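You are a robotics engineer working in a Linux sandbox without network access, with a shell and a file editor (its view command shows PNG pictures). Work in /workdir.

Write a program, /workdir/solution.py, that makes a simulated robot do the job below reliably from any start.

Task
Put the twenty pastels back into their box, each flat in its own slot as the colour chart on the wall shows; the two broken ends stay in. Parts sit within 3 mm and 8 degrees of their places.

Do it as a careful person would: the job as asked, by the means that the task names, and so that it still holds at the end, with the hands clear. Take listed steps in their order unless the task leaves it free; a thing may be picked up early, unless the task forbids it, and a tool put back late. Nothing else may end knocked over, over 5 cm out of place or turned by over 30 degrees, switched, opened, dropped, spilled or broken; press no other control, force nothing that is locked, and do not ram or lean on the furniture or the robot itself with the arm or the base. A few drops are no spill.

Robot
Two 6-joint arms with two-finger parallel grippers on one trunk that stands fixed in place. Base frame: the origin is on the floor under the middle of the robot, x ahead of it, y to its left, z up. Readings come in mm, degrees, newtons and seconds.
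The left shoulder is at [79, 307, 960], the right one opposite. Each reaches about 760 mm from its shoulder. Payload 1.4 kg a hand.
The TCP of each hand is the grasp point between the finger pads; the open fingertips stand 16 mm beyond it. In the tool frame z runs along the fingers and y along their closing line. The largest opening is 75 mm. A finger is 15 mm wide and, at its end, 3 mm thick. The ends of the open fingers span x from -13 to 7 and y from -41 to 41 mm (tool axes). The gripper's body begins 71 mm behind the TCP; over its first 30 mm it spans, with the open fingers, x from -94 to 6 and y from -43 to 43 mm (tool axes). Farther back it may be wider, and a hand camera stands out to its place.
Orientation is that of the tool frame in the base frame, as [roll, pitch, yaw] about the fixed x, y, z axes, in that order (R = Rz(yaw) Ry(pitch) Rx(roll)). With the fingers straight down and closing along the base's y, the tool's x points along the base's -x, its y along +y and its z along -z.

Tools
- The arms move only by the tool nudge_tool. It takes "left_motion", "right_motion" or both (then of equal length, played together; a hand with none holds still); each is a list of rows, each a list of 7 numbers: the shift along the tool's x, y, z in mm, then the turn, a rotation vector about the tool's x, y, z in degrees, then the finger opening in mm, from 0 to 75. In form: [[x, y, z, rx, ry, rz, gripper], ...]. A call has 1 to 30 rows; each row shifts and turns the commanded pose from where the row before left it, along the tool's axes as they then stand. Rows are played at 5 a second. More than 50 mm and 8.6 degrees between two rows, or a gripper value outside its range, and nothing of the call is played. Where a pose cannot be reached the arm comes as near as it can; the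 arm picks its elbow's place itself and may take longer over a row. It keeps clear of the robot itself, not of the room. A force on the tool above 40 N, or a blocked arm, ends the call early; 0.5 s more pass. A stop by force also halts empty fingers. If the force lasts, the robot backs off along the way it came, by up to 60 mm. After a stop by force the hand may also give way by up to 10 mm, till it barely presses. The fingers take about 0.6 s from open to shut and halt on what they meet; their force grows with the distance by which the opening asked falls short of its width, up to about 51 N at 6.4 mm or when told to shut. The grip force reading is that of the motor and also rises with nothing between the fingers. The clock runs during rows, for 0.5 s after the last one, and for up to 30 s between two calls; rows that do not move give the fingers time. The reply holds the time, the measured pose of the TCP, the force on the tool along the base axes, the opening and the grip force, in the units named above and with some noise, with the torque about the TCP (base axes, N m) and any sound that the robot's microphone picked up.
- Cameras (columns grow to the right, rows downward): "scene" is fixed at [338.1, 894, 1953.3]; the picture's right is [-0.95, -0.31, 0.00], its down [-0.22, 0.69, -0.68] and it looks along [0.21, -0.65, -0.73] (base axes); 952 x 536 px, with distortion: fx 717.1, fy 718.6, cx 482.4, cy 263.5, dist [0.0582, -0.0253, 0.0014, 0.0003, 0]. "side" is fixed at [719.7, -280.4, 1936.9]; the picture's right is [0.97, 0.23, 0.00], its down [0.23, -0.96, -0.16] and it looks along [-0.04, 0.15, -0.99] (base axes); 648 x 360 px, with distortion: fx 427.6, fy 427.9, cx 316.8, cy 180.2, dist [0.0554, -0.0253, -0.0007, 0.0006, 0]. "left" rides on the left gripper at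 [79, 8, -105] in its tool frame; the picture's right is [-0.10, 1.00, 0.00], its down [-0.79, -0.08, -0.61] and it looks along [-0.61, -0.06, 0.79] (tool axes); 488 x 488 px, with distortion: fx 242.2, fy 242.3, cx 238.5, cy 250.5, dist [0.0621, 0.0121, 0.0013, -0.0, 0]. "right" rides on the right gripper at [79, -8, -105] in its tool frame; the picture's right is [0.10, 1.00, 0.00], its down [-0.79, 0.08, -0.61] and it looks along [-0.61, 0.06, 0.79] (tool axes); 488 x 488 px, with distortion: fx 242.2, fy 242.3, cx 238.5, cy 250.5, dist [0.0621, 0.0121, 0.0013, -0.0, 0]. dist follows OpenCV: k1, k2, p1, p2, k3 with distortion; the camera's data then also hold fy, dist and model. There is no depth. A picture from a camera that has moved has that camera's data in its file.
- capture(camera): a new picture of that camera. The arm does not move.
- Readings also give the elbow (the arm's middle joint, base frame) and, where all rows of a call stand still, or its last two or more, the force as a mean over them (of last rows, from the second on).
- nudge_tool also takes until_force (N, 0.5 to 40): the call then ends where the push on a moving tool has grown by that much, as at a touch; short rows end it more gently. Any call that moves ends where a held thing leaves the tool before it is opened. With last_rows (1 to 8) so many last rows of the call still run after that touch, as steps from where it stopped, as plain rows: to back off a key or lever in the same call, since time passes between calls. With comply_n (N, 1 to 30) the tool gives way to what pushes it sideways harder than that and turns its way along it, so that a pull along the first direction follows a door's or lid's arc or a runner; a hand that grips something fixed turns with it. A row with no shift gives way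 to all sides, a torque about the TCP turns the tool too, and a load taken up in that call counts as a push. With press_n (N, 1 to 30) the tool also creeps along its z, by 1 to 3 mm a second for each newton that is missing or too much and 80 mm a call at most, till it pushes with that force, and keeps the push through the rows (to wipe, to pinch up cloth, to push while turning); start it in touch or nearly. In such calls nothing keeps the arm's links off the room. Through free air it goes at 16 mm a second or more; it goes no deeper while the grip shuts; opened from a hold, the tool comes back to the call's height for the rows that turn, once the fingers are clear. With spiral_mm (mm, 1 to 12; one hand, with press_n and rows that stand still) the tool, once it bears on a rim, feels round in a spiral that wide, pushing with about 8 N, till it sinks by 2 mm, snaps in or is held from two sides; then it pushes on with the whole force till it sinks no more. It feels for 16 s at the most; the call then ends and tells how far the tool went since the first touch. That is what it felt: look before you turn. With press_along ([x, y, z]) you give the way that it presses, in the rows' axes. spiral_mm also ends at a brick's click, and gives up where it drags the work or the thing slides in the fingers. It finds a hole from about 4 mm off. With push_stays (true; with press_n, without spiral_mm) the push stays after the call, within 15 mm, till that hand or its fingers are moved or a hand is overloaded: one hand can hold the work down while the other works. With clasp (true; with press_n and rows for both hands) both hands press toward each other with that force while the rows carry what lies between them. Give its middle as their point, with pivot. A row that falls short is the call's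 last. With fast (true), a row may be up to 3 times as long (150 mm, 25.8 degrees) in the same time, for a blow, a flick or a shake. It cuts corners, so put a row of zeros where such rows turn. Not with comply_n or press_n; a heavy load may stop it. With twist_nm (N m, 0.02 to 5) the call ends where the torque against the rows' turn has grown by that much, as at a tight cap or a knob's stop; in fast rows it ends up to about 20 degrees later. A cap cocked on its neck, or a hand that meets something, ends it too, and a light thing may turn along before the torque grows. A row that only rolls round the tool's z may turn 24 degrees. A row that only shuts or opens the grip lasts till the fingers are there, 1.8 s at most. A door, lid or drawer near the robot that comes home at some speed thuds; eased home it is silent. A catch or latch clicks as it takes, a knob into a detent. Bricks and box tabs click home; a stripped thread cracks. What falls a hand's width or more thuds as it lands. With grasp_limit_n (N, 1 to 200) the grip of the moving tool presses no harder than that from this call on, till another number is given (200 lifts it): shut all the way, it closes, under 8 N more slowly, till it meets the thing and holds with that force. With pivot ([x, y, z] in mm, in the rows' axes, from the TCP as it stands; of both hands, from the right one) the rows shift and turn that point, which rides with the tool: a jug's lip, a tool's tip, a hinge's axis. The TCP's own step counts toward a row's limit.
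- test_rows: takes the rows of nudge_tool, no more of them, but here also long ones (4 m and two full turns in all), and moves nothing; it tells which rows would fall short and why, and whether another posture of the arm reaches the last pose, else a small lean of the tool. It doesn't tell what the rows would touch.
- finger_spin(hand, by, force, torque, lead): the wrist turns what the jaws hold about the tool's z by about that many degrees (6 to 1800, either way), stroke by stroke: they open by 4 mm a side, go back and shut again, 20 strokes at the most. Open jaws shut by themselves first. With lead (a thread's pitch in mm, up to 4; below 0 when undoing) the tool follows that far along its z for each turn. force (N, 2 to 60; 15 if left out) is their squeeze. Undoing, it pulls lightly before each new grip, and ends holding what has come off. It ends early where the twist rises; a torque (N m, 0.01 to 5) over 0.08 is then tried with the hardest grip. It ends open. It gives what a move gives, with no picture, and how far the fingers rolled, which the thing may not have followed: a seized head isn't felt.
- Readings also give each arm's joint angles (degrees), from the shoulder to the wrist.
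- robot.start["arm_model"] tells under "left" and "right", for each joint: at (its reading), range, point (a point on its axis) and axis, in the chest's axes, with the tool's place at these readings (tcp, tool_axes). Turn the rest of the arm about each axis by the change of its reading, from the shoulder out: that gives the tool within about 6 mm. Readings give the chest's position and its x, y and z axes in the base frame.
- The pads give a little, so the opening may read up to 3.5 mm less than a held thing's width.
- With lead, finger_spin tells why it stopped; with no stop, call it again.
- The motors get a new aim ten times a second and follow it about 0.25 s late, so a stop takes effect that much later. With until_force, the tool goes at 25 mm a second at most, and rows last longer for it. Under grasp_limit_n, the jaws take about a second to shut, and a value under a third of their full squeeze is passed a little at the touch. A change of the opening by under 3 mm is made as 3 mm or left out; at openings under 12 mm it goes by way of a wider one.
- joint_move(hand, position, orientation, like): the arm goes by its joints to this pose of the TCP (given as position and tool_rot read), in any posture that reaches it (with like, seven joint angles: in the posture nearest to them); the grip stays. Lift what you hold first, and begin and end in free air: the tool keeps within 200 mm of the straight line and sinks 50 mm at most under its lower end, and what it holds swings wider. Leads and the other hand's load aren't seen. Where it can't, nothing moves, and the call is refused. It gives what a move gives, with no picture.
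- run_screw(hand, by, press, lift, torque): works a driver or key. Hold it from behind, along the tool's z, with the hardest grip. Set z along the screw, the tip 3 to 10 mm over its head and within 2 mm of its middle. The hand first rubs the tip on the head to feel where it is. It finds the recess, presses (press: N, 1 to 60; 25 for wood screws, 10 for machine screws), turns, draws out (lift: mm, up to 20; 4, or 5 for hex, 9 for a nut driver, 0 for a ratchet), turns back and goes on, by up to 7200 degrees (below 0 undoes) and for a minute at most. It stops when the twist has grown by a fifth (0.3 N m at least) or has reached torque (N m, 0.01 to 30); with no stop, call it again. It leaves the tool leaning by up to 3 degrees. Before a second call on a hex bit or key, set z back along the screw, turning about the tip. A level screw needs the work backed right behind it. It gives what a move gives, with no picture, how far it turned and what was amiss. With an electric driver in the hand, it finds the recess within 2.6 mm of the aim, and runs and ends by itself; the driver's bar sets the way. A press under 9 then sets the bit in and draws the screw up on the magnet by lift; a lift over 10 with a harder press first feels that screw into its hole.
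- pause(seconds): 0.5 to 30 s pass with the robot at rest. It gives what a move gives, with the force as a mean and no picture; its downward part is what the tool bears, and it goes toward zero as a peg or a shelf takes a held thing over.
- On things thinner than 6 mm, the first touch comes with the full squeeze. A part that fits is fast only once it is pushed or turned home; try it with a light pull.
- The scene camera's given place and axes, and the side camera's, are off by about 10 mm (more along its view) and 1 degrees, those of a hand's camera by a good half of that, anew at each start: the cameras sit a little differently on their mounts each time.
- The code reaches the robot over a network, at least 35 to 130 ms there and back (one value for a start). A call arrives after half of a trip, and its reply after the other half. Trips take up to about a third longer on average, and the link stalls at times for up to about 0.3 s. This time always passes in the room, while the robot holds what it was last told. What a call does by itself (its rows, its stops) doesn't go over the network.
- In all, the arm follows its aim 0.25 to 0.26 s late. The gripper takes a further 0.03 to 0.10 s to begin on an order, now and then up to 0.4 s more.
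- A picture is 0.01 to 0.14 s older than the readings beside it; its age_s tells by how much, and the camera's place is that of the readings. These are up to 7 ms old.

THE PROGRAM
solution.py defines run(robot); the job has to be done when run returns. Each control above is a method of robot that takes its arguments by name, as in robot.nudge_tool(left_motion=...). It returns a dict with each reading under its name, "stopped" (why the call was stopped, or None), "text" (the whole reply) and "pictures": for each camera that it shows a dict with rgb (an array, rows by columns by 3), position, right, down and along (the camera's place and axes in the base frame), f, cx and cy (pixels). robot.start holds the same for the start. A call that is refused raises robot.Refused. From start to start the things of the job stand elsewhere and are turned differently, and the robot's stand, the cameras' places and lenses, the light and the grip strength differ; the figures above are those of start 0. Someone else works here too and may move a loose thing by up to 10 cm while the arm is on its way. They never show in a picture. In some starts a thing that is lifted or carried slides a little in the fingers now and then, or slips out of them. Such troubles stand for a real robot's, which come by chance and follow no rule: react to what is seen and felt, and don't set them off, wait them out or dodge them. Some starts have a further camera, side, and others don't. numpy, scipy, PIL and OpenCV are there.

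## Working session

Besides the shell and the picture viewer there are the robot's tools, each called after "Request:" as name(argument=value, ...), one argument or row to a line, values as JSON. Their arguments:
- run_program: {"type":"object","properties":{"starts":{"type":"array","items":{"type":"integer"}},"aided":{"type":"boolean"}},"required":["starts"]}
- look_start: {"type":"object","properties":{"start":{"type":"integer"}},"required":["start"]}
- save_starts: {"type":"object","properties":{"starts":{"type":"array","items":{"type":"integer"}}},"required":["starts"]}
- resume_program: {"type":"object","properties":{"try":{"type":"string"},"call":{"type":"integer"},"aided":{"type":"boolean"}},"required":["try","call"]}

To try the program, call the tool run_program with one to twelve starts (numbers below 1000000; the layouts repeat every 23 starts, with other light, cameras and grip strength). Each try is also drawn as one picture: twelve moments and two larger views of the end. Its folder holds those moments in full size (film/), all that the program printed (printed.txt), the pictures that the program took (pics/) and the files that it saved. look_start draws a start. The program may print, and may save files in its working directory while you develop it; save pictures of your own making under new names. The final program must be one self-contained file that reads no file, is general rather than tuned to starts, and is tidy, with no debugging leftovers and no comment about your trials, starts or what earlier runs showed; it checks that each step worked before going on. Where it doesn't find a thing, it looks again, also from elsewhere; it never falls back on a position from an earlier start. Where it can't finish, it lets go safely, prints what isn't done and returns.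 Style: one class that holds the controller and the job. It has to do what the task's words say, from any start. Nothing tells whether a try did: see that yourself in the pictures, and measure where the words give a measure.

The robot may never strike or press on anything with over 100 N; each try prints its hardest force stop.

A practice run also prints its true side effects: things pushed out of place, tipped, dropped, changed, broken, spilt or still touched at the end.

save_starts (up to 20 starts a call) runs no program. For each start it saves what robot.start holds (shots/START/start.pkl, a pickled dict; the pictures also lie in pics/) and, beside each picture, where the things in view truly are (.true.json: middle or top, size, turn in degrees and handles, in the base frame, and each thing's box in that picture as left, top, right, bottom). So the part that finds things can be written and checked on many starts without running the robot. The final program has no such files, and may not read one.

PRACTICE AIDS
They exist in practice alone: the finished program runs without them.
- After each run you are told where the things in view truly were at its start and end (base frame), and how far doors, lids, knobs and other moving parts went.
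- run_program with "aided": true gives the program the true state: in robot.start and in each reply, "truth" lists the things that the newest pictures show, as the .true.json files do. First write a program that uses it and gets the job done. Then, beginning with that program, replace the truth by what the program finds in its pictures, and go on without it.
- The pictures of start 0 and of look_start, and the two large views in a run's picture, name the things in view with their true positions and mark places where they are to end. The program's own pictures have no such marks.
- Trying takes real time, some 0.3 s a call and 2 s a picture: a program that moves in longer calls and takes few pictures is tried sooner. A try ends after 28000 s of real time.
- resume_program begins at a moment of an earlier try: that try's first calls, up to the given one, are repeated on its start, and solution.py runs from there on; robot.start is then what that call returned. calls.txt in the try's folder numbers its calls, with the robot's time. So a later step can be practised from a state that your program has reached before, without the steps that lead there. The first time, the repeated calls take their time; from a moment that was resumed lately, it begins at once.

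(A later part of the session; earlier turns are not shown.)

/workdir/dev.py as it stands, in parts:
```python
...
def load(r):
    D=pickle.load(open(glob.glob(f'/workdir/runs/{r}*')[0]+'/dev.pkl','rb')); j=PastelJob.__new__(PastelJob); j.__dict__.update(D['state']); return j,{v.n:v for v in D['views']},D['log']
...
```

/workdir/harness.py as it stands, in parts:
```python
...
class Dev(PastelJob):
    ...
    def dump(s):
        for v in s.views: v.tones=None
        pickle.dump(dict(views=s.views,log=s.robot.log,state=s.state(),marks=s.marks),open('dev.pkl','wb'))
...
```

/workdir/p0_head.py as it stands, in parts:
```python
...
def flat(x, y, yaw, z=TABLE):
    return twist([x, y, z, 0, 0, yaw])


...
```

```bash
cd /workdir; cat > t116.sh <<'E'
awk -v a=$2 -v b=$3 '{n=substr($1,2)+0} n>=a&&n<=b' runs/$1*/printed.txt | grep -v "read off\|primed" | sed 's/ [0-9]*s\]/]/; s/ drift.*//; s/mid [0-9.]* //; s/  */ /g' | cut -c1-120
E
sh t116.sh 043_start130 435 478;  sh t116.sh 043_start129 668 712 | grep -v "\] box"
```

```text
[435] INSERT yellow left 0 -13
[439] box [-0.83 -0.02] 0.80 -0.02 0.96
[441] box [-0.53 0.48] 0.60 0.10 0.96
[441] dip off [-2.03 -0.35 -2.11] rot [0.14 0.00 -0.17] w 9.40 13.30 b -0.15 T z=783 tilt=10 foot=14
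[444] box [0.54 -0.19] 0.56 0.02 0.95
[444] dip off [-1.72 1.26 -1.94] rot [0.07 -0.01 -0.16] w 9.40 12.20 b -0.15 T z=784 tilt=10 foot=14
[447] box [0.12 0.52] 0.71 0.14 0.93
[447] dip off [0.65 0.79 -3.40] rot [0.19 0.11 -0.03] w 9.40 13.40 b -0.15 T z=782 tilt=10 foot=13
[450] box [-1.95 0.30] 0.56 0.54 0.94
[450] dip off [2.11 -1.65 -2.37] rot [0.29 -0.12 -0.63] w 9.40 13.60 b -0.10 T z=783 tilt=6 foot=15
[453] box [0.23 0.20] 0.87 0.09 0.96
[453] dip off [-1.52 2.56 -2.59] rot [0.60 0.03 0.15] w 9.40 12.00 b -0.10 T z=782 tilt=4 foot=15
[456] box [-0.57 -0.19] 0.41 -0.03 0.95
[456] dip off [2.07 -0.59 -1.72] rot [-0.30 -0.52 0.18] w 9.40 12.80 b -0.10 T z=784 tilt=5 foot=16
[459] box [0.62 -0.15] 0.51 -0.06 0.94
[459] dip off [-4.44 0.77 -3.94] rot [0.57 0.39 0.19] w 9.40 13.20 b -0.10 T z=781 tilt=1 foot=15
[462] box [-0.15 0.41] 0.51 0.01 0.93
[462] dip off [0.65 -0.57 -4.20] rot [0.18 -0.25 -0.08] w 9.40 12.30 b -0.10 T z=781 tilt=1 foot=15
[465] box [-2.59 -0.01] 0.56 0.80 0.95
[465] dip off [1.88 -2.13 -4.26] rot [0.41 -0.05 -0.48] w 9.40 12.90 b -0.10 T z=780 tilt=0 foot=15
[468] box [0.32 0.41] 0.64 -0.11 0.96
[468] dip off [-2.49 1.15 -4.37] rot [0.36 0.14 0.22] w 9.40 12.30 b -0.15 T z=780 tilt=0 foot=15
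[471] box [1.13 -0.68] 0.65 0.01 0.93
[471] dip off [-0.42 0.71 -4.24] rot [-0.13 -0.26 -0.14] w 9.40 13.40 b -0.15 T z=781 tilt=0 foot=15
[472] press off [-0.37 0.35 -6.46] rot [-0.36 -0.42 -0.12] w 9.40 12.90 b -0.15 T z=779 tilt=3 foot=12
[472] pressed 0.80
[668] INSERT yellow left 22 -13
[675] dip off [0.89 -3.02 -0.77] rot [-0.28 -0.47 -0.27] w 9.40 7.90 b -0.52 T z=786 tilt=10 foot=16
[678] dip off [-1.54 3.08 -4.64] rot [0.00 0.46 0.70] w 9.00 29.40 b -0.47 T z=779 tilt=3 foot=13
[681] dip off [-0.73 0.02 -2.95] rot [0.04 0.24 0.08] w 9.00 30.40 b -0.47 T z=781 tilt=2 foot=15
[684] dip off [2.03 -1.39 -0.19] rot [-0.15 -0.19 -0.36] w 9.00 29.70 b -0.47 T z=784 tilt=1 foot=19
[687] dip off [-3.20 2.37 -4.07] rot [-0.38 0.39 0.63] w 9.00 30.40 b -0.47 T z=780 tilt=0 foot=15
[690] dip off [2.61 -1.40 0.20] rot [-0.10 -0.59 0.10] w 9.00 29.90 b -0.47 T z=785 tilt=1 foot=20
[693] dip off [-3.28 5.34 -4.08] rot [0.49 1.08 0.47] w 9.00 29.40 b -0.47 T z=780 tilt=1 foot=14
[696] dip off [-2.11 -0.79 -3.87] rot [0.12 0.48 -0.02] w 9.00 29.50 b -0.47 T z=781 tilt=1 foot=15
[699] dip off [1.01 0.03 -2.22] rot [-0.24 0.05 0.20] w 9.00 30.00 b -0.52 T z=782 tilt=0 foot=17
[702] dip off [0.93 -0.74 -2.13] rot [-0.16 -0.12 -0.11] w 9.00 30.20 b -0.52 T z=782 tilt=0 foot=17
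[705] dip off [-0.88 0.84 -3.66] rot [0.26 0.18 0.02] w 9.00 30.30 b -0.52 T z=781 tilt=1 foot=15
[708] dip off [1.25 -0.83 -2.03] rot [-0.16 -0.20 0.07] w 9.00 30.00 b -0.52 T z=783 tilt=1 foot=18
[711] dip off [-0.09 -0.68 -3.45] rot [-0.04 -0.04 -0.02] w 9.00 30.10 b -0.52 T z=781 tilt=0 foot=16
[712] press off [0.55 -0.72 -5.65] rot [-0.16 -0.28 -0.16] w 9.00 30.00 b -0.52 T z=780 tilt=1 foot=15
[712] pressed 1.56
```

```bash
cd /workdir; cat > t117.py <<'E'
from dev import *
import re
rows=[]
for d in sorted(glob.glob('runs/037*')+glob.glob('runs/043*')):
    j,V,L=load(d[5:]); T=open(d+'/printed.txt').read()
    for m in re.finditer(r'\[(\d+) \d+s\] +dip off \[(.*?)\].*?rot \[(.*?)\] w (\S+) (\S+) b (\S+) T z=(\d+) tilt=(\d+).*\n.*press off \[(.*?)\].*?rot \[(.*?)\].*T z=(\d+) tilt=(\d+).*\n.*pressed (\S+)\n(?:.*\] box.*\n)*.*STATE (.*?) (?:flat|raised|empty).*T z=(\d+)',T):
        v=V[int(m[1])]; name=m[14]; tr={t['name'][:-7]:t for t in v.truth}
        S=[(p,tr[p.name]) for p,h in zip(j.pastels,v.homes) if h and p.name in tr and p.name!=name]
        if name not in tr or int(m[8])>45: continue
        dy=np.nan; dx=np.nan
        if len(S)>=3:
            yaw=np.mean([(t['yaw']%180)-90 for p,t in S]); R=flat(0,0,yaw)[:2,:2]; o=np.mean([t['centre'][:2]-R@p.slot for p,t in S],0)
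            p=next(p for p in j.pastels if p.name==name); dy=(tr[name]['yaw']%180-90)-yaw; dx=(R.T@(tr[name]['centre'][:2]-o)-p.slot)[0]
        rows.append((d[-3:],int(m[1]),name,v.arm.hand[0],np.array(m[2].split(),float),np.array(m[3].split(),float),np.array(m[9].split(),float),np.array(m[10].split(),float),int(m[7])-760,int(m[11])-760,int(m[12]),float(m[13]),int(m[15])-760,dy,dx,float(m[5])))
pickle.dump(rows,open('presses.pkl','wb'))
for z in (16,17,18,19,20):
    R=[r for r in rows if r[9]==z]
    if R: print(z,len(R),'fail',sum(r[12]>17 or False for r in R),'P',np.round(np.percentile([r[11] for r in R],[5,50,95]),1),'|rotz|',np.round(np.mean([abs(r[5][2]) for r in R]),2),'|dyaw|',np.round(np.nanmean([abs(r[13]) for r in R]),2),'|dx|',np.round(np.nanmean([abs(r[14]) for r in R]),2),'dipz',np.round(np.mean([r[4][2] for r in R]),1),'true dip',np.round(np.mean([r[8] for r in R]),1))
for r in rows:
    if r[9]>=18: print(r[0],r[1],f'{r[2][:9]:9}',r[3],r[4],r[5],'>',r[6][:1],r[8],r[9],r[10],r[11],'->',r[12],f'dyaw {r[13]:.1f} dx {r[14]:.1f} g{r[15]:.0f}')
E
python3 t117.py
```

```text
16 43 fail 0 P [ -3.40  -2.50  -1.70] |rotz| 0.12 |dyaw| 0.54 |dx| 0.43 dipz -4.3 true dip 21.0
17 81 fail 0 P [ -3.40  -2.30  -1.00] |rotz| 0.1 |dyaw| 0.39 |dx| 0.4 dipz -4.0 true dip 21.8
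18 15 fail 5 P [ -2.20  -1.10   0.20] |rotz| 0.1 |dyaw| 0.3 |dx| 0.48 dipz -3.8 true dip 21.8
19 15 fail 3 P [ -1.00  -0.30   0.80] |rotz| 0.15 |dyaw| 0.57 |dx| 0.52 dipz -3.5 true dip 22.3
20 8 fail 1 P [  0.10   0.90   1.70] |rotz| 0.18 |dyaw| 0.53 |dx| 0.46 dipz -3.9 true dip 21.9
129 209 dark brow r [  0.32  -1.02  -5.43] [ -0.38  -0.05   0.13] > [  0.49] 20 19 9 0.81 -> 16 dyaw nan dx nan g33
129 508 teal      l [ -0.12  -1.18  -3.18] [ -0.13  -0.07  -0.10] > [  0.16] 23 19 10 -0.91 -> 16 dyaw 0.2 dx -0.2 g32
129 583 yellow    l [  0.47  -0.14  -3.08] [ -0.13   0.05   0.53] > [  0.20] 22 22 4 2.55 -> 20 dyaw 0.1 dx 2.5 g33
129 671 dark grey l [  0.23  -0.77  -2.23] [  0.11   0.17  -0.02] > [  0.03] 23 19 10 -0.28 -> 20 dyaw 0.0 dx 2.7 g33
130 225 dark gree l [ -0.42   0.35  -2.17] [ -0.07  -0.33   0.06] > [  0.52] 24 20 10 0.08 -> 16 dyaw nan dx nan g10
130 366 yellow    l [ -0.07   0.07  -3.36] [  0.22  -0.09  -0.12] > [  0.84] 23 20 9 0.42 -> 16 dyaw 0.7 dx -0.7 g12
130 706 navy blue l [  0.05  -0.48  -3.96] [ -0.13   0.01  -0.31] > [  0.19] 23 18 10 -2.27 -> 16 dyaw 0.0 dx 0.5 g11
130 932 violet    r [ -0.05  -0.71  -2.50] [ -0.33  -0.29  -0.01] > [  0.17] 24 18 9 -1.12 -> 16 dyaw 0.0 dx 0.6 g13
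131 236 sienna    r [  0.14  -0.66  -6.14] [ -0.20   0.52  -0.12] > [  0.31] 18 18 8 -0.18 -> 16 dyaw nan dx nan g12
131 283 dark brow r [  0.12  -0.21  -4.69] [ -0.37   0.87   0.10] > [ -0.24] 19 18 7 0.3 -> 16 dyaw nan dx nan g10
131 600 magenta   l [  0.48  -0.19  -2.54] [  0.16   0.05  -0.03] > [  1.39] 23 18 8 -1.02 -> 20 dyaw 1.0 dx 0.4 g10
132 240 yellow    l [ -0.08   1.36  -4.70] [  0.24   0.49  -0.44] > [ -0.27] 20 20 10 1.73 -> 16 dyaw nan dx nan g11
132 909 dark brow l [  0.33   0.42  -2.43] [  0.25   0.23   0.05] > [  0.92] 24 19 10 -0.24 -> 20 dyaw 0.8 dx 0.4 g11
132 1047 dark brow l [  0.22   0.64  -1.97] [ -0.17   0.39   0.06] > [  0.47] 24 19 9 0.15 -> 17 dyaw 0.9 dx 0.4 g11
133 248 magenta   l [  0.43  -0.95  -2.42] [ -0.39  -0.24   0.19] > [  1.78] 22 18 8 -0.57 -> 20 dyaw nan dx nan g10
133 852 violet    r [ -0.24  -0.01  -3.86] [ -0.26   0.49  -0.07] > [  0.89] 22 19 10 0.05 -> 16 dyaw 0.0 dx 0.1 g12
133 956 dark brow r [  0.14   0.75  -5.84] [ -0.23   0.12   0.28] > [  0.88] 20 20 9 0.94 -> 16 dyaw 0.5 dx -0.3 g13
133 1291 yellow    l [  0.31  -1.17  -2.21] [ -0.28  -0.26  -0.35] > [  1.16] 24 19 11 -0.21 -> 16 dyaw 0.1 dx 0.1 g12
129 361 dark brow r [ -0.05   0.74  -5.16] [ -0.16   0.00  -0.25] > [ -0.57] 20 19 10 0.51 -> 16 dyaw 0.5 dx 0.3 g32
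129 711 yellow    l [ -0.09  -0.68  -3.45] [ -0.04  -0.04  -0.02] > [  0.55] 21 20 1 1.56 -> 20 dyaw -0.9 dx -0.3 g30
129 826 black     l [  0.32  -0.50  -3.92] [  0.21  -0.09   0.05] > [ -0.24] 21 18 10 -0.79 -> 11 dyaw -1.0 dx 0.6 g15
130 297 dark gree l [ -0.07   0.44  -3.55] [ -0.01  -0.17   0.02] > [  0.50] 23 18 10 -1.99 -> 16 dyaw nan dx nan g12
130 397 umber     l [ -0.54   0.20  -2.80] [  0.12  -0.08  -0.20] > [  0.33] 23 19 10 -0.34 -> 16 dyaw nan dx nan g7
130 471 yellow    l [ -0.42   0.71  -4.24] [ -0.13  -0.26  -0.14] > [ -0.37] 21 19 3 0.8 -> 17 dyaw 1.0 dx -1.1 g13
130 723 dark brow l [  0.39  -0.60  -3.43] [ -0.07  -0.46  -0.03] > [  1.15] 23 19 10 -1.33 -> 20 dyaw 1.0 dx 0.9 g11
130 1081 dark grey r [ -0.47  -1.49  -3.01] [ -0.45   0.38   0.11] > [  0.15] 23 18 9 -0.35 -> 20 dyaw 0.0 dx 0.2 g10
130 1295 violet    r [  0.34  -0.37  -2.41] [ -0.25   0.13  -0.09] > [  0.28] 23 19 10 -0.67 -> 16 dyaw 1.0 dx 0.4 g9
130 1628 dark grey l [  0.29  -0.54  -3.49] [  0.02  -0.12   0.05] > [  1.01] 23 19 10 -0.58 -> 16 dyaw 0.4 dx 0.2 g12
130 1680 dark brow l [ -0.28   1.15  -3.17] [  0.23   0.12   0.44] > [  0.98] 23 19 10 -0.63 -> 16 dyaw 1.0 dx 0.0 g13
134 913 black     l [  0.09  -0.80  -4.30] [  0.15   0.14  -0.04] > [ -0.05] 20 18 9 0.16 -> 11 dyaw 0.2 dx 0.5 g10
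134 1168 yellow    r [  0.59   1.14  -1.76] [  0.10   0.10   0.31] > [  0.61] 24 20 2 1.42 -> 16 dyaw -0.1 dx 0.4 g10
135 483 red       r [  0.43  -1.19  -2.73] [ -0.20   0.28   0.06] > [  1.00] 23 18 8 -1.54 -> 16 dyaw 0.0 dx 0.2 g12
135 529 sienna    r [  0.38  -0.08  -3.14] [ -0.13   0.21   0.07] > [  0.53] 22 18 8 -1.7 -> 20 dyaw 1.0 dx 0.4 g13
135 1059 black     l [  0.48   1.04  -4.21] [  0.08  -0.01  -0.19] > [  1.06] 22 20 10 0.91 -> 17 dyaw 1.0 dx 1.1 g10
135 1195 yellow    l [ -0.18   0.85  -5.98] [  0.31   0.52  -0.05] > [  0.75] 21 20 10 0.09 -> 16 dyaw 0.0 dx -0.0 g35
135 1294 light gre l [ -0.49   0.97  -3.76] [  0.09  -0.14  -0.03] > [  0.23] 23 18 10 -2.16 -> 16 dyaw 0.2 dx -0.6 g13
136 416 dark brow r [ -0.40   0.42  -6.71] [  0.02   0.68  -0.30] > [ -0.68] 19 19 10 -0.74 -> 16 dyaw -0.5 dx 0.0 g9
136 798 yellow    r [ -0.21   0.32  -6.79] [  0.01   0.41   0.11] > [ -0.68] 20 18 9 -1.98 -> 20 dyaw 0.0 dx -0.9 g9
136 995 black     l [  0.10  -0.91  -3.47] [  0.05  -0.02  -0.19] > [ -0.03] 23 18 10 -1.38 -> 11 dyaw 0.0 dx -0.4 g10
```

```bash
cd /workdir && wc -l p*.py consts.py && cat consts.py p0_head.py p1_arm.py
```

```text
  105 p0_head.py
  112 p1_arm.py
  163 p2_calib.py
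  169 p3_pastel.py
  143 p4_box.py
  152 p5_move.py
  172 p6_plan.py
  329 p7_act.py
  171 p8_job.py
   70 consts.py
 1586 total
GAMMA = 2.2

# The hand. Its frame here is that of the TCP moved to the ends of the fingers.
TIP = 16.0
TIP_SPAN = 78.0                 # between the middles of the open fingertips
TIP_CORNER = (6.3, 0, -2.7)     # the place between the fingertips' corners that the hand's camera sees
FINGER = np.array([[(7, 0, 0), (-6, 0, 0), (7, 3, 0), (-6, 3, 0), (9, 0, -30), (8, 7, -30), (-27, 0, -30), (-27, 7, -30)],
                   [(9, 0, -30), (8, 7, -30), (-27, 0, -30), (-27, 7, -30), (11, 0, -85), (6, 27, -66), (6, 27, -85),
                    (-55, 0, -66)]], float)
BULGES = [(110, 0, -121), (-94, 43, -100), (-94, -43, -100)]   # the camera and the corners of the body
STAND = np.array([183, 862])    # they clear the robot's stand where they are this far ahead, or this high

# The arm's errors: its foot's pose, joint offsets, sag, backlash and the camera's pose on the hand.
ERROR_SPREAD = np.r_[8, 8, 6, 1, 1, 1.5, 2, 2, 3, 3, 3, 0.5, 0.5, 0.4, [0.06] * 6, [0.4] * 3, [0.6] * 3]
ERROR_MEAN = np.r_[0, 0, 0, 0, -0.5, 0, [0] * 5, 0.5, 0, 0.5, 0.2, 0.06, 0, 0.05, 0.07, 0.07, [0] * 6]
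VIEW_SPREAD = np.array([1.2, 1.2, 0.3, 0.25, 0.25, 0.6])

STRAIGHT_ELBOW = 28.0           # the elbow is kept bent beyond this reading
LAG = np.array([0.38, 1.2, 0.95, 0.95, 0.68, 0.62])     # degrees by which friction stops each joint short of its aim
STIFFNESS = np.array([1400, 1400, 1400, 175, 175, 175])     # N mm a degree
CARRY = 60.0                    # height of the fingertips on the way across the table
WOOD = np.array([0.39, 0.56])

# Poses for looking over the table, for the right arm: bearing, distance, height, yaw from the bearing, lean, roll.
SURVEY = [(-16, 400, 124, 100, -10, 0), (-16, 490, 124, 100, 0, 0), (32, 490, 124, 100, -10, 0),
          (32, 400, 124, 100, -10, 0), (24, 450, 124, 50, 0, 0), (22, 568, 106, 0, 30, 0),
          (32, 450, 124, -100, -10, 0), (28, 460, 44, -70, 0, 12), (0, 400, 124, -100, -10, 0),
          (8, 400, 124, -50, -10, 0), (-8, 400, 124, -50, -10, 0), (14, 440, 44, 10, 0, 0)]
REST = (-30, 300, 175, 0, 0, 0)

# The box: x runs to its far end, y to its left.
BOX = np.array([101.9, 63.8])   # half of its length and of its width
RIM, FOAM, FLOOR, SLOT_WIDTH = 22.0, 15.7, 6.0, 10.8

EDGE_STEP = 0.25
BOX_SPREAD = np.array([8, 8, 1.2, 0.6, 0.6, 8])

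SIDE, DIAGONAL = 10.0, 14.1
HUE_SCALE = np.diag([1 / 0.11, 1 / 0.2])
# The chart, column by column from the back: name, tones against the wood, length, and the slot's x, y and length.
CHART = [
    ('yellow', (-0.39, 0.32, 0.32), 54, 88.2, 30.5, 55.3),
    ('light green', (-1.48, -0.20, 0.05), 52, 68.6, 29.9, 54.8),
    ('teal', (-2.70, -0.60, -0.33), 50, 49.3, 29.9, 53.5),
    ('dark green', (-1.65, -0.61, -0.53), 53, 30.5, 28.9, 56.3),
    ('sky blue', (-2.29, -1.03, -0.25), 52, 10.8, 29.0, 55.0),
    ('royal blue', (-1.46, -1.43, -0.38), 51, -8.9, 28.6, 54.6),
    ('navy blue', (-0.84, -1.04, -0.52), 51, -28.8, 28.6, 55.2),
    ('umber', (-0.37, -0.54, -0.41), 51, -48.3, 29.1, 54.5),
    ('dark grey', (-0.52, -0.69, -0.59), 51, -67.6, 28.3, 54.9),
    ('black', (-0.51, -0.69, -0.74), 41, -87.0, 27.7, 54.8),
    ('white', (-0.49, -0.60, 0.70), 34, 87.5, -21.8, 35.4),
    ('ochre', (-0.28, -0.14, 0.40), 34, 68.2, -23.6, 37.8),
    ('peach', (-0.29, -0.41, 0.60), 53, 48.9, -32.2, 54.5),
    ('light orange', (-0.06, 0.65, 0.13), 52, 29.4, -33.2, 53.7),
    ('dark orange', (0.24, 0.13, 0.09), 52, 9.4, -33.1, 53.8),
    ('red', (0.74, -0.53, -0.02), 52, -10.4, -33.0, 54.5),
    ('magenta', (0.49, -1.32, 0.19), 51, -29.9, -33.6, 52.5),
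    ('violet', (-0.21, -1.45, -0.01), 51, -49.0, -33.9, 52.2),
    ('sienna', (0.12, -0.29, -0.11), 49, -69.1, -33.8, 51.8),
    ('dark brown', (-0.08, -0.50, -0.34), 49, -88.9, -33.6, 52.1),
]

BITE = 4.3                      # how far a held pastel stands out below the fingertips
HOLD = 13.0                     # the fingers take it this far from the end that goes into the slot first
LEANS = (0, 8, -8, 15, -15, 22, 28)
TILT = 10.0                     # it enters the slot with its outer end tilted down by this angle,
BACK = 6.5                      # and this far from the slot's end
SHORT = 40.0                    # a shorter one would jam on the slant, so it is led to the slot's end before it is let go
BEHIND = 16.0                   # the fingers that shove it home start this far from the slot's other end
"""Put twenty pastels back into their box, each into the slot that the colour chart gives it."""
from itertools import combinations, product
from types import SimpleNamespace as Record

import cv2
import numpy as np
from scipy.ndimage import distance_transform_edt, gaussian_filter1d, map_coordinates, maximum_filter1d
from scipy.optimize import linear_sum_assignment
from scipy.spatial.transform import Rotation

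HANDS = ('left', 'right')
JOINTS = [0, 1, 3, 4, 5, 6]     # the readings that belong to real joints
TABLE = 760.0                   # the calibration makes this the height of the table top
DOWN = np.diag([-1.0, 1.0, -1.0])


def turn(vector):
    return cv2.Rodrigues(np.asarray(vector, float))[0]


def turn_of(matrix):
    return Rotation.from_matrix(matrix).as_rotvec()


def frame(rotation=np.eye(3), position=(0, 0, 0)):
    result = np.eye(4)
    result[:3, :3], result[:3, 3] = rotation, position
    return result


def twist(values):
    """Frame from a shift in mm and a rotation vector in degrees."""
    return frame(turn(np.radians(values[3:])), values[:3])


def flat(x, y, yaw, z=TABLE):
    return twist([x, y, z, 0, 0, yaw])


def raised(pose, rise):
    return frame(position=(0, 0, rise)) @ pose


def height_of(pose):
    return pose[2, 3] - TABLE


def yaw_of(pose):
    return np.degrees(np.arctan2(pose[1, 0], pose[0, 0]))


def flattened(pose):
    return flat(*pose[:2, 3], yaw_of(pose))


def apply(pose, points):
    return np.asarray(points, float) @ pose[:3, :3].T + pose[:3, 3]


def apart(a, b):
    return np.hypot(*(a[:2, 3] - b[:2, 3]))


def inverse(pose):
    return frame(pose[:3, :3].T, -pose[:3, :3].T @ pose[:3, 3])


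def tool_pose(position, yaw, lean=0.0, roll=0.0):
    """Fingers down; at yaw 0 the camera is on the robot's side and a lean points the fingers away from it."""
    return frame(Rotation.from_euler('ZYX', [yaw, -lean, roll], degrees=True).as_matrix() @ DOWN, position)


def make_grasp(arm, turn=0, lean=0, roll=0, shift=0.0):
    """How an arm takes a pastel: the hand's angles against it, and how far beyond its middle the fingers are."""
    return Record(arm=arm, turn=turn, lean=lean, roll=roll, shift=shift)


def fit(residuals, x, scale, rounds, steps=1e-3):
    """Gauss-Newton; residuals(x) gives the data's misfit, weighted against outliers, and the priors' misfit."""
    x = np.array(x, float)
    for width in np.broadcast_to(scale, rounds):
        data, prior = residuals(x)
        now = np.r_[data, prior]
        slope = np.array([(np.concatenate(residuals(x + step)) - now) / steps for step in steps * np.eye(len(x))])
        weight = np.r_[1 / (1 + (data / width) ** 2), np.ones(len(prior))]
        x -= np.linalg.solve((slope * weight) @ slope.T, (slope * weight) @ now)
    return x


class Mishap(Exception):
    """A step didn't work out."""


class PastelJob:
    def __init__(self, robot):
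        self.robot = robot
        self.arms = [self.make_arm(hand) for hand in HANDS]
        self.pastels = [Record(index=k, name=name, colour=np.array(colour), length=length, worn=name == 'black',
                               size=min(slot_length - 1.4, length + 5), slot=np.array([x, y]), slot_length=slot_length,
                               pose=None, last=None, misses=[], entered=False, home=False, tries=0, fumbles=0)
                        for k, (name, colour, length, x, y, slot_length) in enumerate(CHART)]
        self.home = self.box = self.work = self.staged = self.grid = self.room = None
        self.box_lost = self.box_moved = self.box_doubted = False
        self.busy = self.arms[0]

    # ------------------------------------------------------------------ kinematics

    def make_arm(self, hand):
        start = self.robot.start
        model = start['arm_model'][hand]
        axes, origin = np.array(start['chest axes']).T, np.array(start['chest position'])
        axis = np.array(model['axis'])[JOINTS] @ axes.T
        arm = Record(hand=hand, side=1 if hand == 'left' else -1, at=np.array(model['at'])[JOINTS],
                     limits=np.array(model['range'], float)[JOINTS],
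                     point=np.array(model['point'])[JOINTS] @ axes.T + origin,
                     axis=axis / np.linalg.norm(axis, axis=1)[:, None],
                     tool=frame(Rotation.from_matrix(axes @ np.array(model['tool_axes']).T).as_matrix(),
                                axes @ np.array(model['tcp']) + origin),
                     errors=ERROR_MEAN, opening=75.0)
        picture = start['pictures'][hand]
        arm.mount = inverse(self.read_pose(arm, start)) @ self.picture_pose(picture)
        arm.eye = frame(position=(0, 0, -TIP)) @ arm.mount
        arm.focal = np.array([picture['f'], picture.get('fy', picture['f'])])
        arm.centre = np.array([picture['cx'], picture['cy']])
        arm.size = picture['rgb'].shape[:2]
        arm.dist = np.array(picture.get('dist', np.zeros(5)), float)
        arm.q = arm.aim = self.read_joints(arm, start)
        arm.slack, arm.lag, arm.wood, arm.held, arm.offsets = np.zeros(6), LAG, WOOD, None, []
        tool, points, axes = self.chain(arm, np.array([0, 0, 90, 90, 90, 0]))
        wrist = np.r_[points[5, :2], points[4, 2]]
        arm.wrist = apply(inverse(tool), wrist)
        arm.links = np.diff([*points[:4], wrist], axis=0)[:, [0, 2]]
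        arm.signs = np.sign([axes[0, 2], 1, 1, 1, axes[4, 0], axes[5, 2]])
        return arm

    @staticmethod
    def read_pose(arm, reply):
        return frame(Rotation.from_euler('xyz', reply[arm.hand + '_tool_rot'], degrees=True).as_matrix(),
                     reply[arm.hand + '_position'])

    @staticmethod
    def picture_pose(picture):
        axes = np.array([picture[name] for name in ('right', 'down', 'along')]).T
        return frame(Rotation.from_matrix(axes).as_matrix(), picture['position'])

    def read_joints(self, arm, reply):
        return self.refine_joints(arm, np.array(reply[arm.hand + '_joint angles'])[JOINTS], self.read_pose(arm, reply))

    def refine_joints(self, arm, coarse, pose):
        """Joint angles made to agree with a pose reading, which has finer steps."""
        end, points, axes = self.chain(arm, coarse)
        slope = self.jacobian(end, points, axes)
        return coarse + np.linalg.solve(slope.T @ slope + 0.05 * np.eye(6), slope.T @ self.gap(end, pose))

    @staticmethod
    def chain(arm, q):
        """The tool's pose as the motors read it, with a point on each joint's axis and that axis."""
        rotation, shift, points, axes = np.eye(3), np.zeros(3), [], []
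        for point, axis, angle in zip(arm.point, arm.axis, np.radians(q - arm.at)):
            points.append(rotation @ point + shift)
            axes.append(rotation @ axis)
            rotation = rotation @ turn(axis * angle)
            shift = points[-1] - rotation @ point
        return frame(rotation, shift) @ arm.tool, np.array(points), np.array(axes)

    @staticmethod
    def jacobian(end, points, axes):
        return np.radians(np.vstack([np.cross(axes, end[:3, 3] - points).T, 200 * axes.T]))

    @staticmethod
    def gap(pose, goal):
        return np.r_[goal[:3, 3] - pose[:3, 3], 200 * turn_of(goal[:3, :3] @ pose[:3, :3].T)]

    def tip_pose(self, arm, q, slack=np.zeros(6), errors=None):
        """Where the point between the fingertips truly is: the readings corrected for offsets, sag and backlash."""
        base, offsets, sag, backlash, _ = np.split(arm.errors if errors is None else errors, [6, 11, 14, 20])
        shoulder, elbow, wrist = np.sin(np.radians(np.cumsum(q[1:4])))
        load = np.array([0.55 * shoulder + 0.35 * elbow + 0.1 * wrist, 0.75 * elbow + 0.25 * wrist, wrist])
        true = q + np.r_[0, offsets] + np.r_[0, sag * load, 0, 0] + backlash * slack
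        foot = frame(position=arm.point[0])
        return foot @ twist(base) @ inverse(foot) @ self.chain(arm, true)[0] @ frame(position=(0, 0, TIP))

    def camera_pose(self, arm, q, slack=np.zeros(6), errors=None):
        errors = arm.errors if errors is None else errors
        return self.tip_pose(arm, q, slack, errors) @ twist(errors[20:]) @ arm.eye

    @staticmethod
    def ideal_joints(arm, tool):
        """Joint angles for a pose of the TCP, elbow up, or those that stretch the arm toward it."""
        x, y, z = apply(tool, arm.wrist) - arm.point[0]
        bearing = np.arctan2(y, x)
        pitch, roll, spin = Rotation.from_matrix(turn((0, 0, -bearing)) @ tool[:3, :3] @ DOWN).as_euler('YXZ')
        shoulder, upper, fore, hand = arm.links
        reach = np.array([np.hypot(x, y), z]) - shoulder - hand[1] * np.array([np.sin(pitch), np.cos(pitch)])
        a, b, c = np.linalg.norm([upper, fore, reach], axis=1)
        bend = np.arccos(np.clip((c * c - a * a - b * b) / (2 * a * b), -1, 1))
        first = np.arctan2(*reach) - np.arctan2(b * np.sin(bend), a + b * np.cos(bend))
        second = bend - np.arctan2(*fore)
        return np.degrees([bearing, first, second, pitch - first - second, roll, spin]) * arm.signs + (0, 0, 90, 90, 90, 0)

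    def nearest_joints(self, arm, tip, slack=np.zeros(6)):
        tool = tip @ frame(position=(0, 0, -TIP))
        for _ in range(3):
            q = self.ideal_joints(arm, tool)
            tool = self.chain(arm, q)[0] @ inverse(self.tip_pose(arm, q, slack)) @ tip
        return self.ideal_joints(arm, tool)

    @staticmethod
    def stand_room(tip):
        return (apply(tip, BULGES)[:, [0, 2]] - STAND).max(1).min()

    def ease(self, arm, tip):
        """How many degrees the joints have to spare at this pose of the fingertips; below zero it is out of reach."""
        q = self.nearest_joints(arm, tip)
        return min(*(q - arm.limits[:, 0] - 3), *(arm.limits[:, 1] - 3 - q), (q[2] - STRAIGHT_ELBOW) / 2,
                   self.stand_room(tip) / 2)
```

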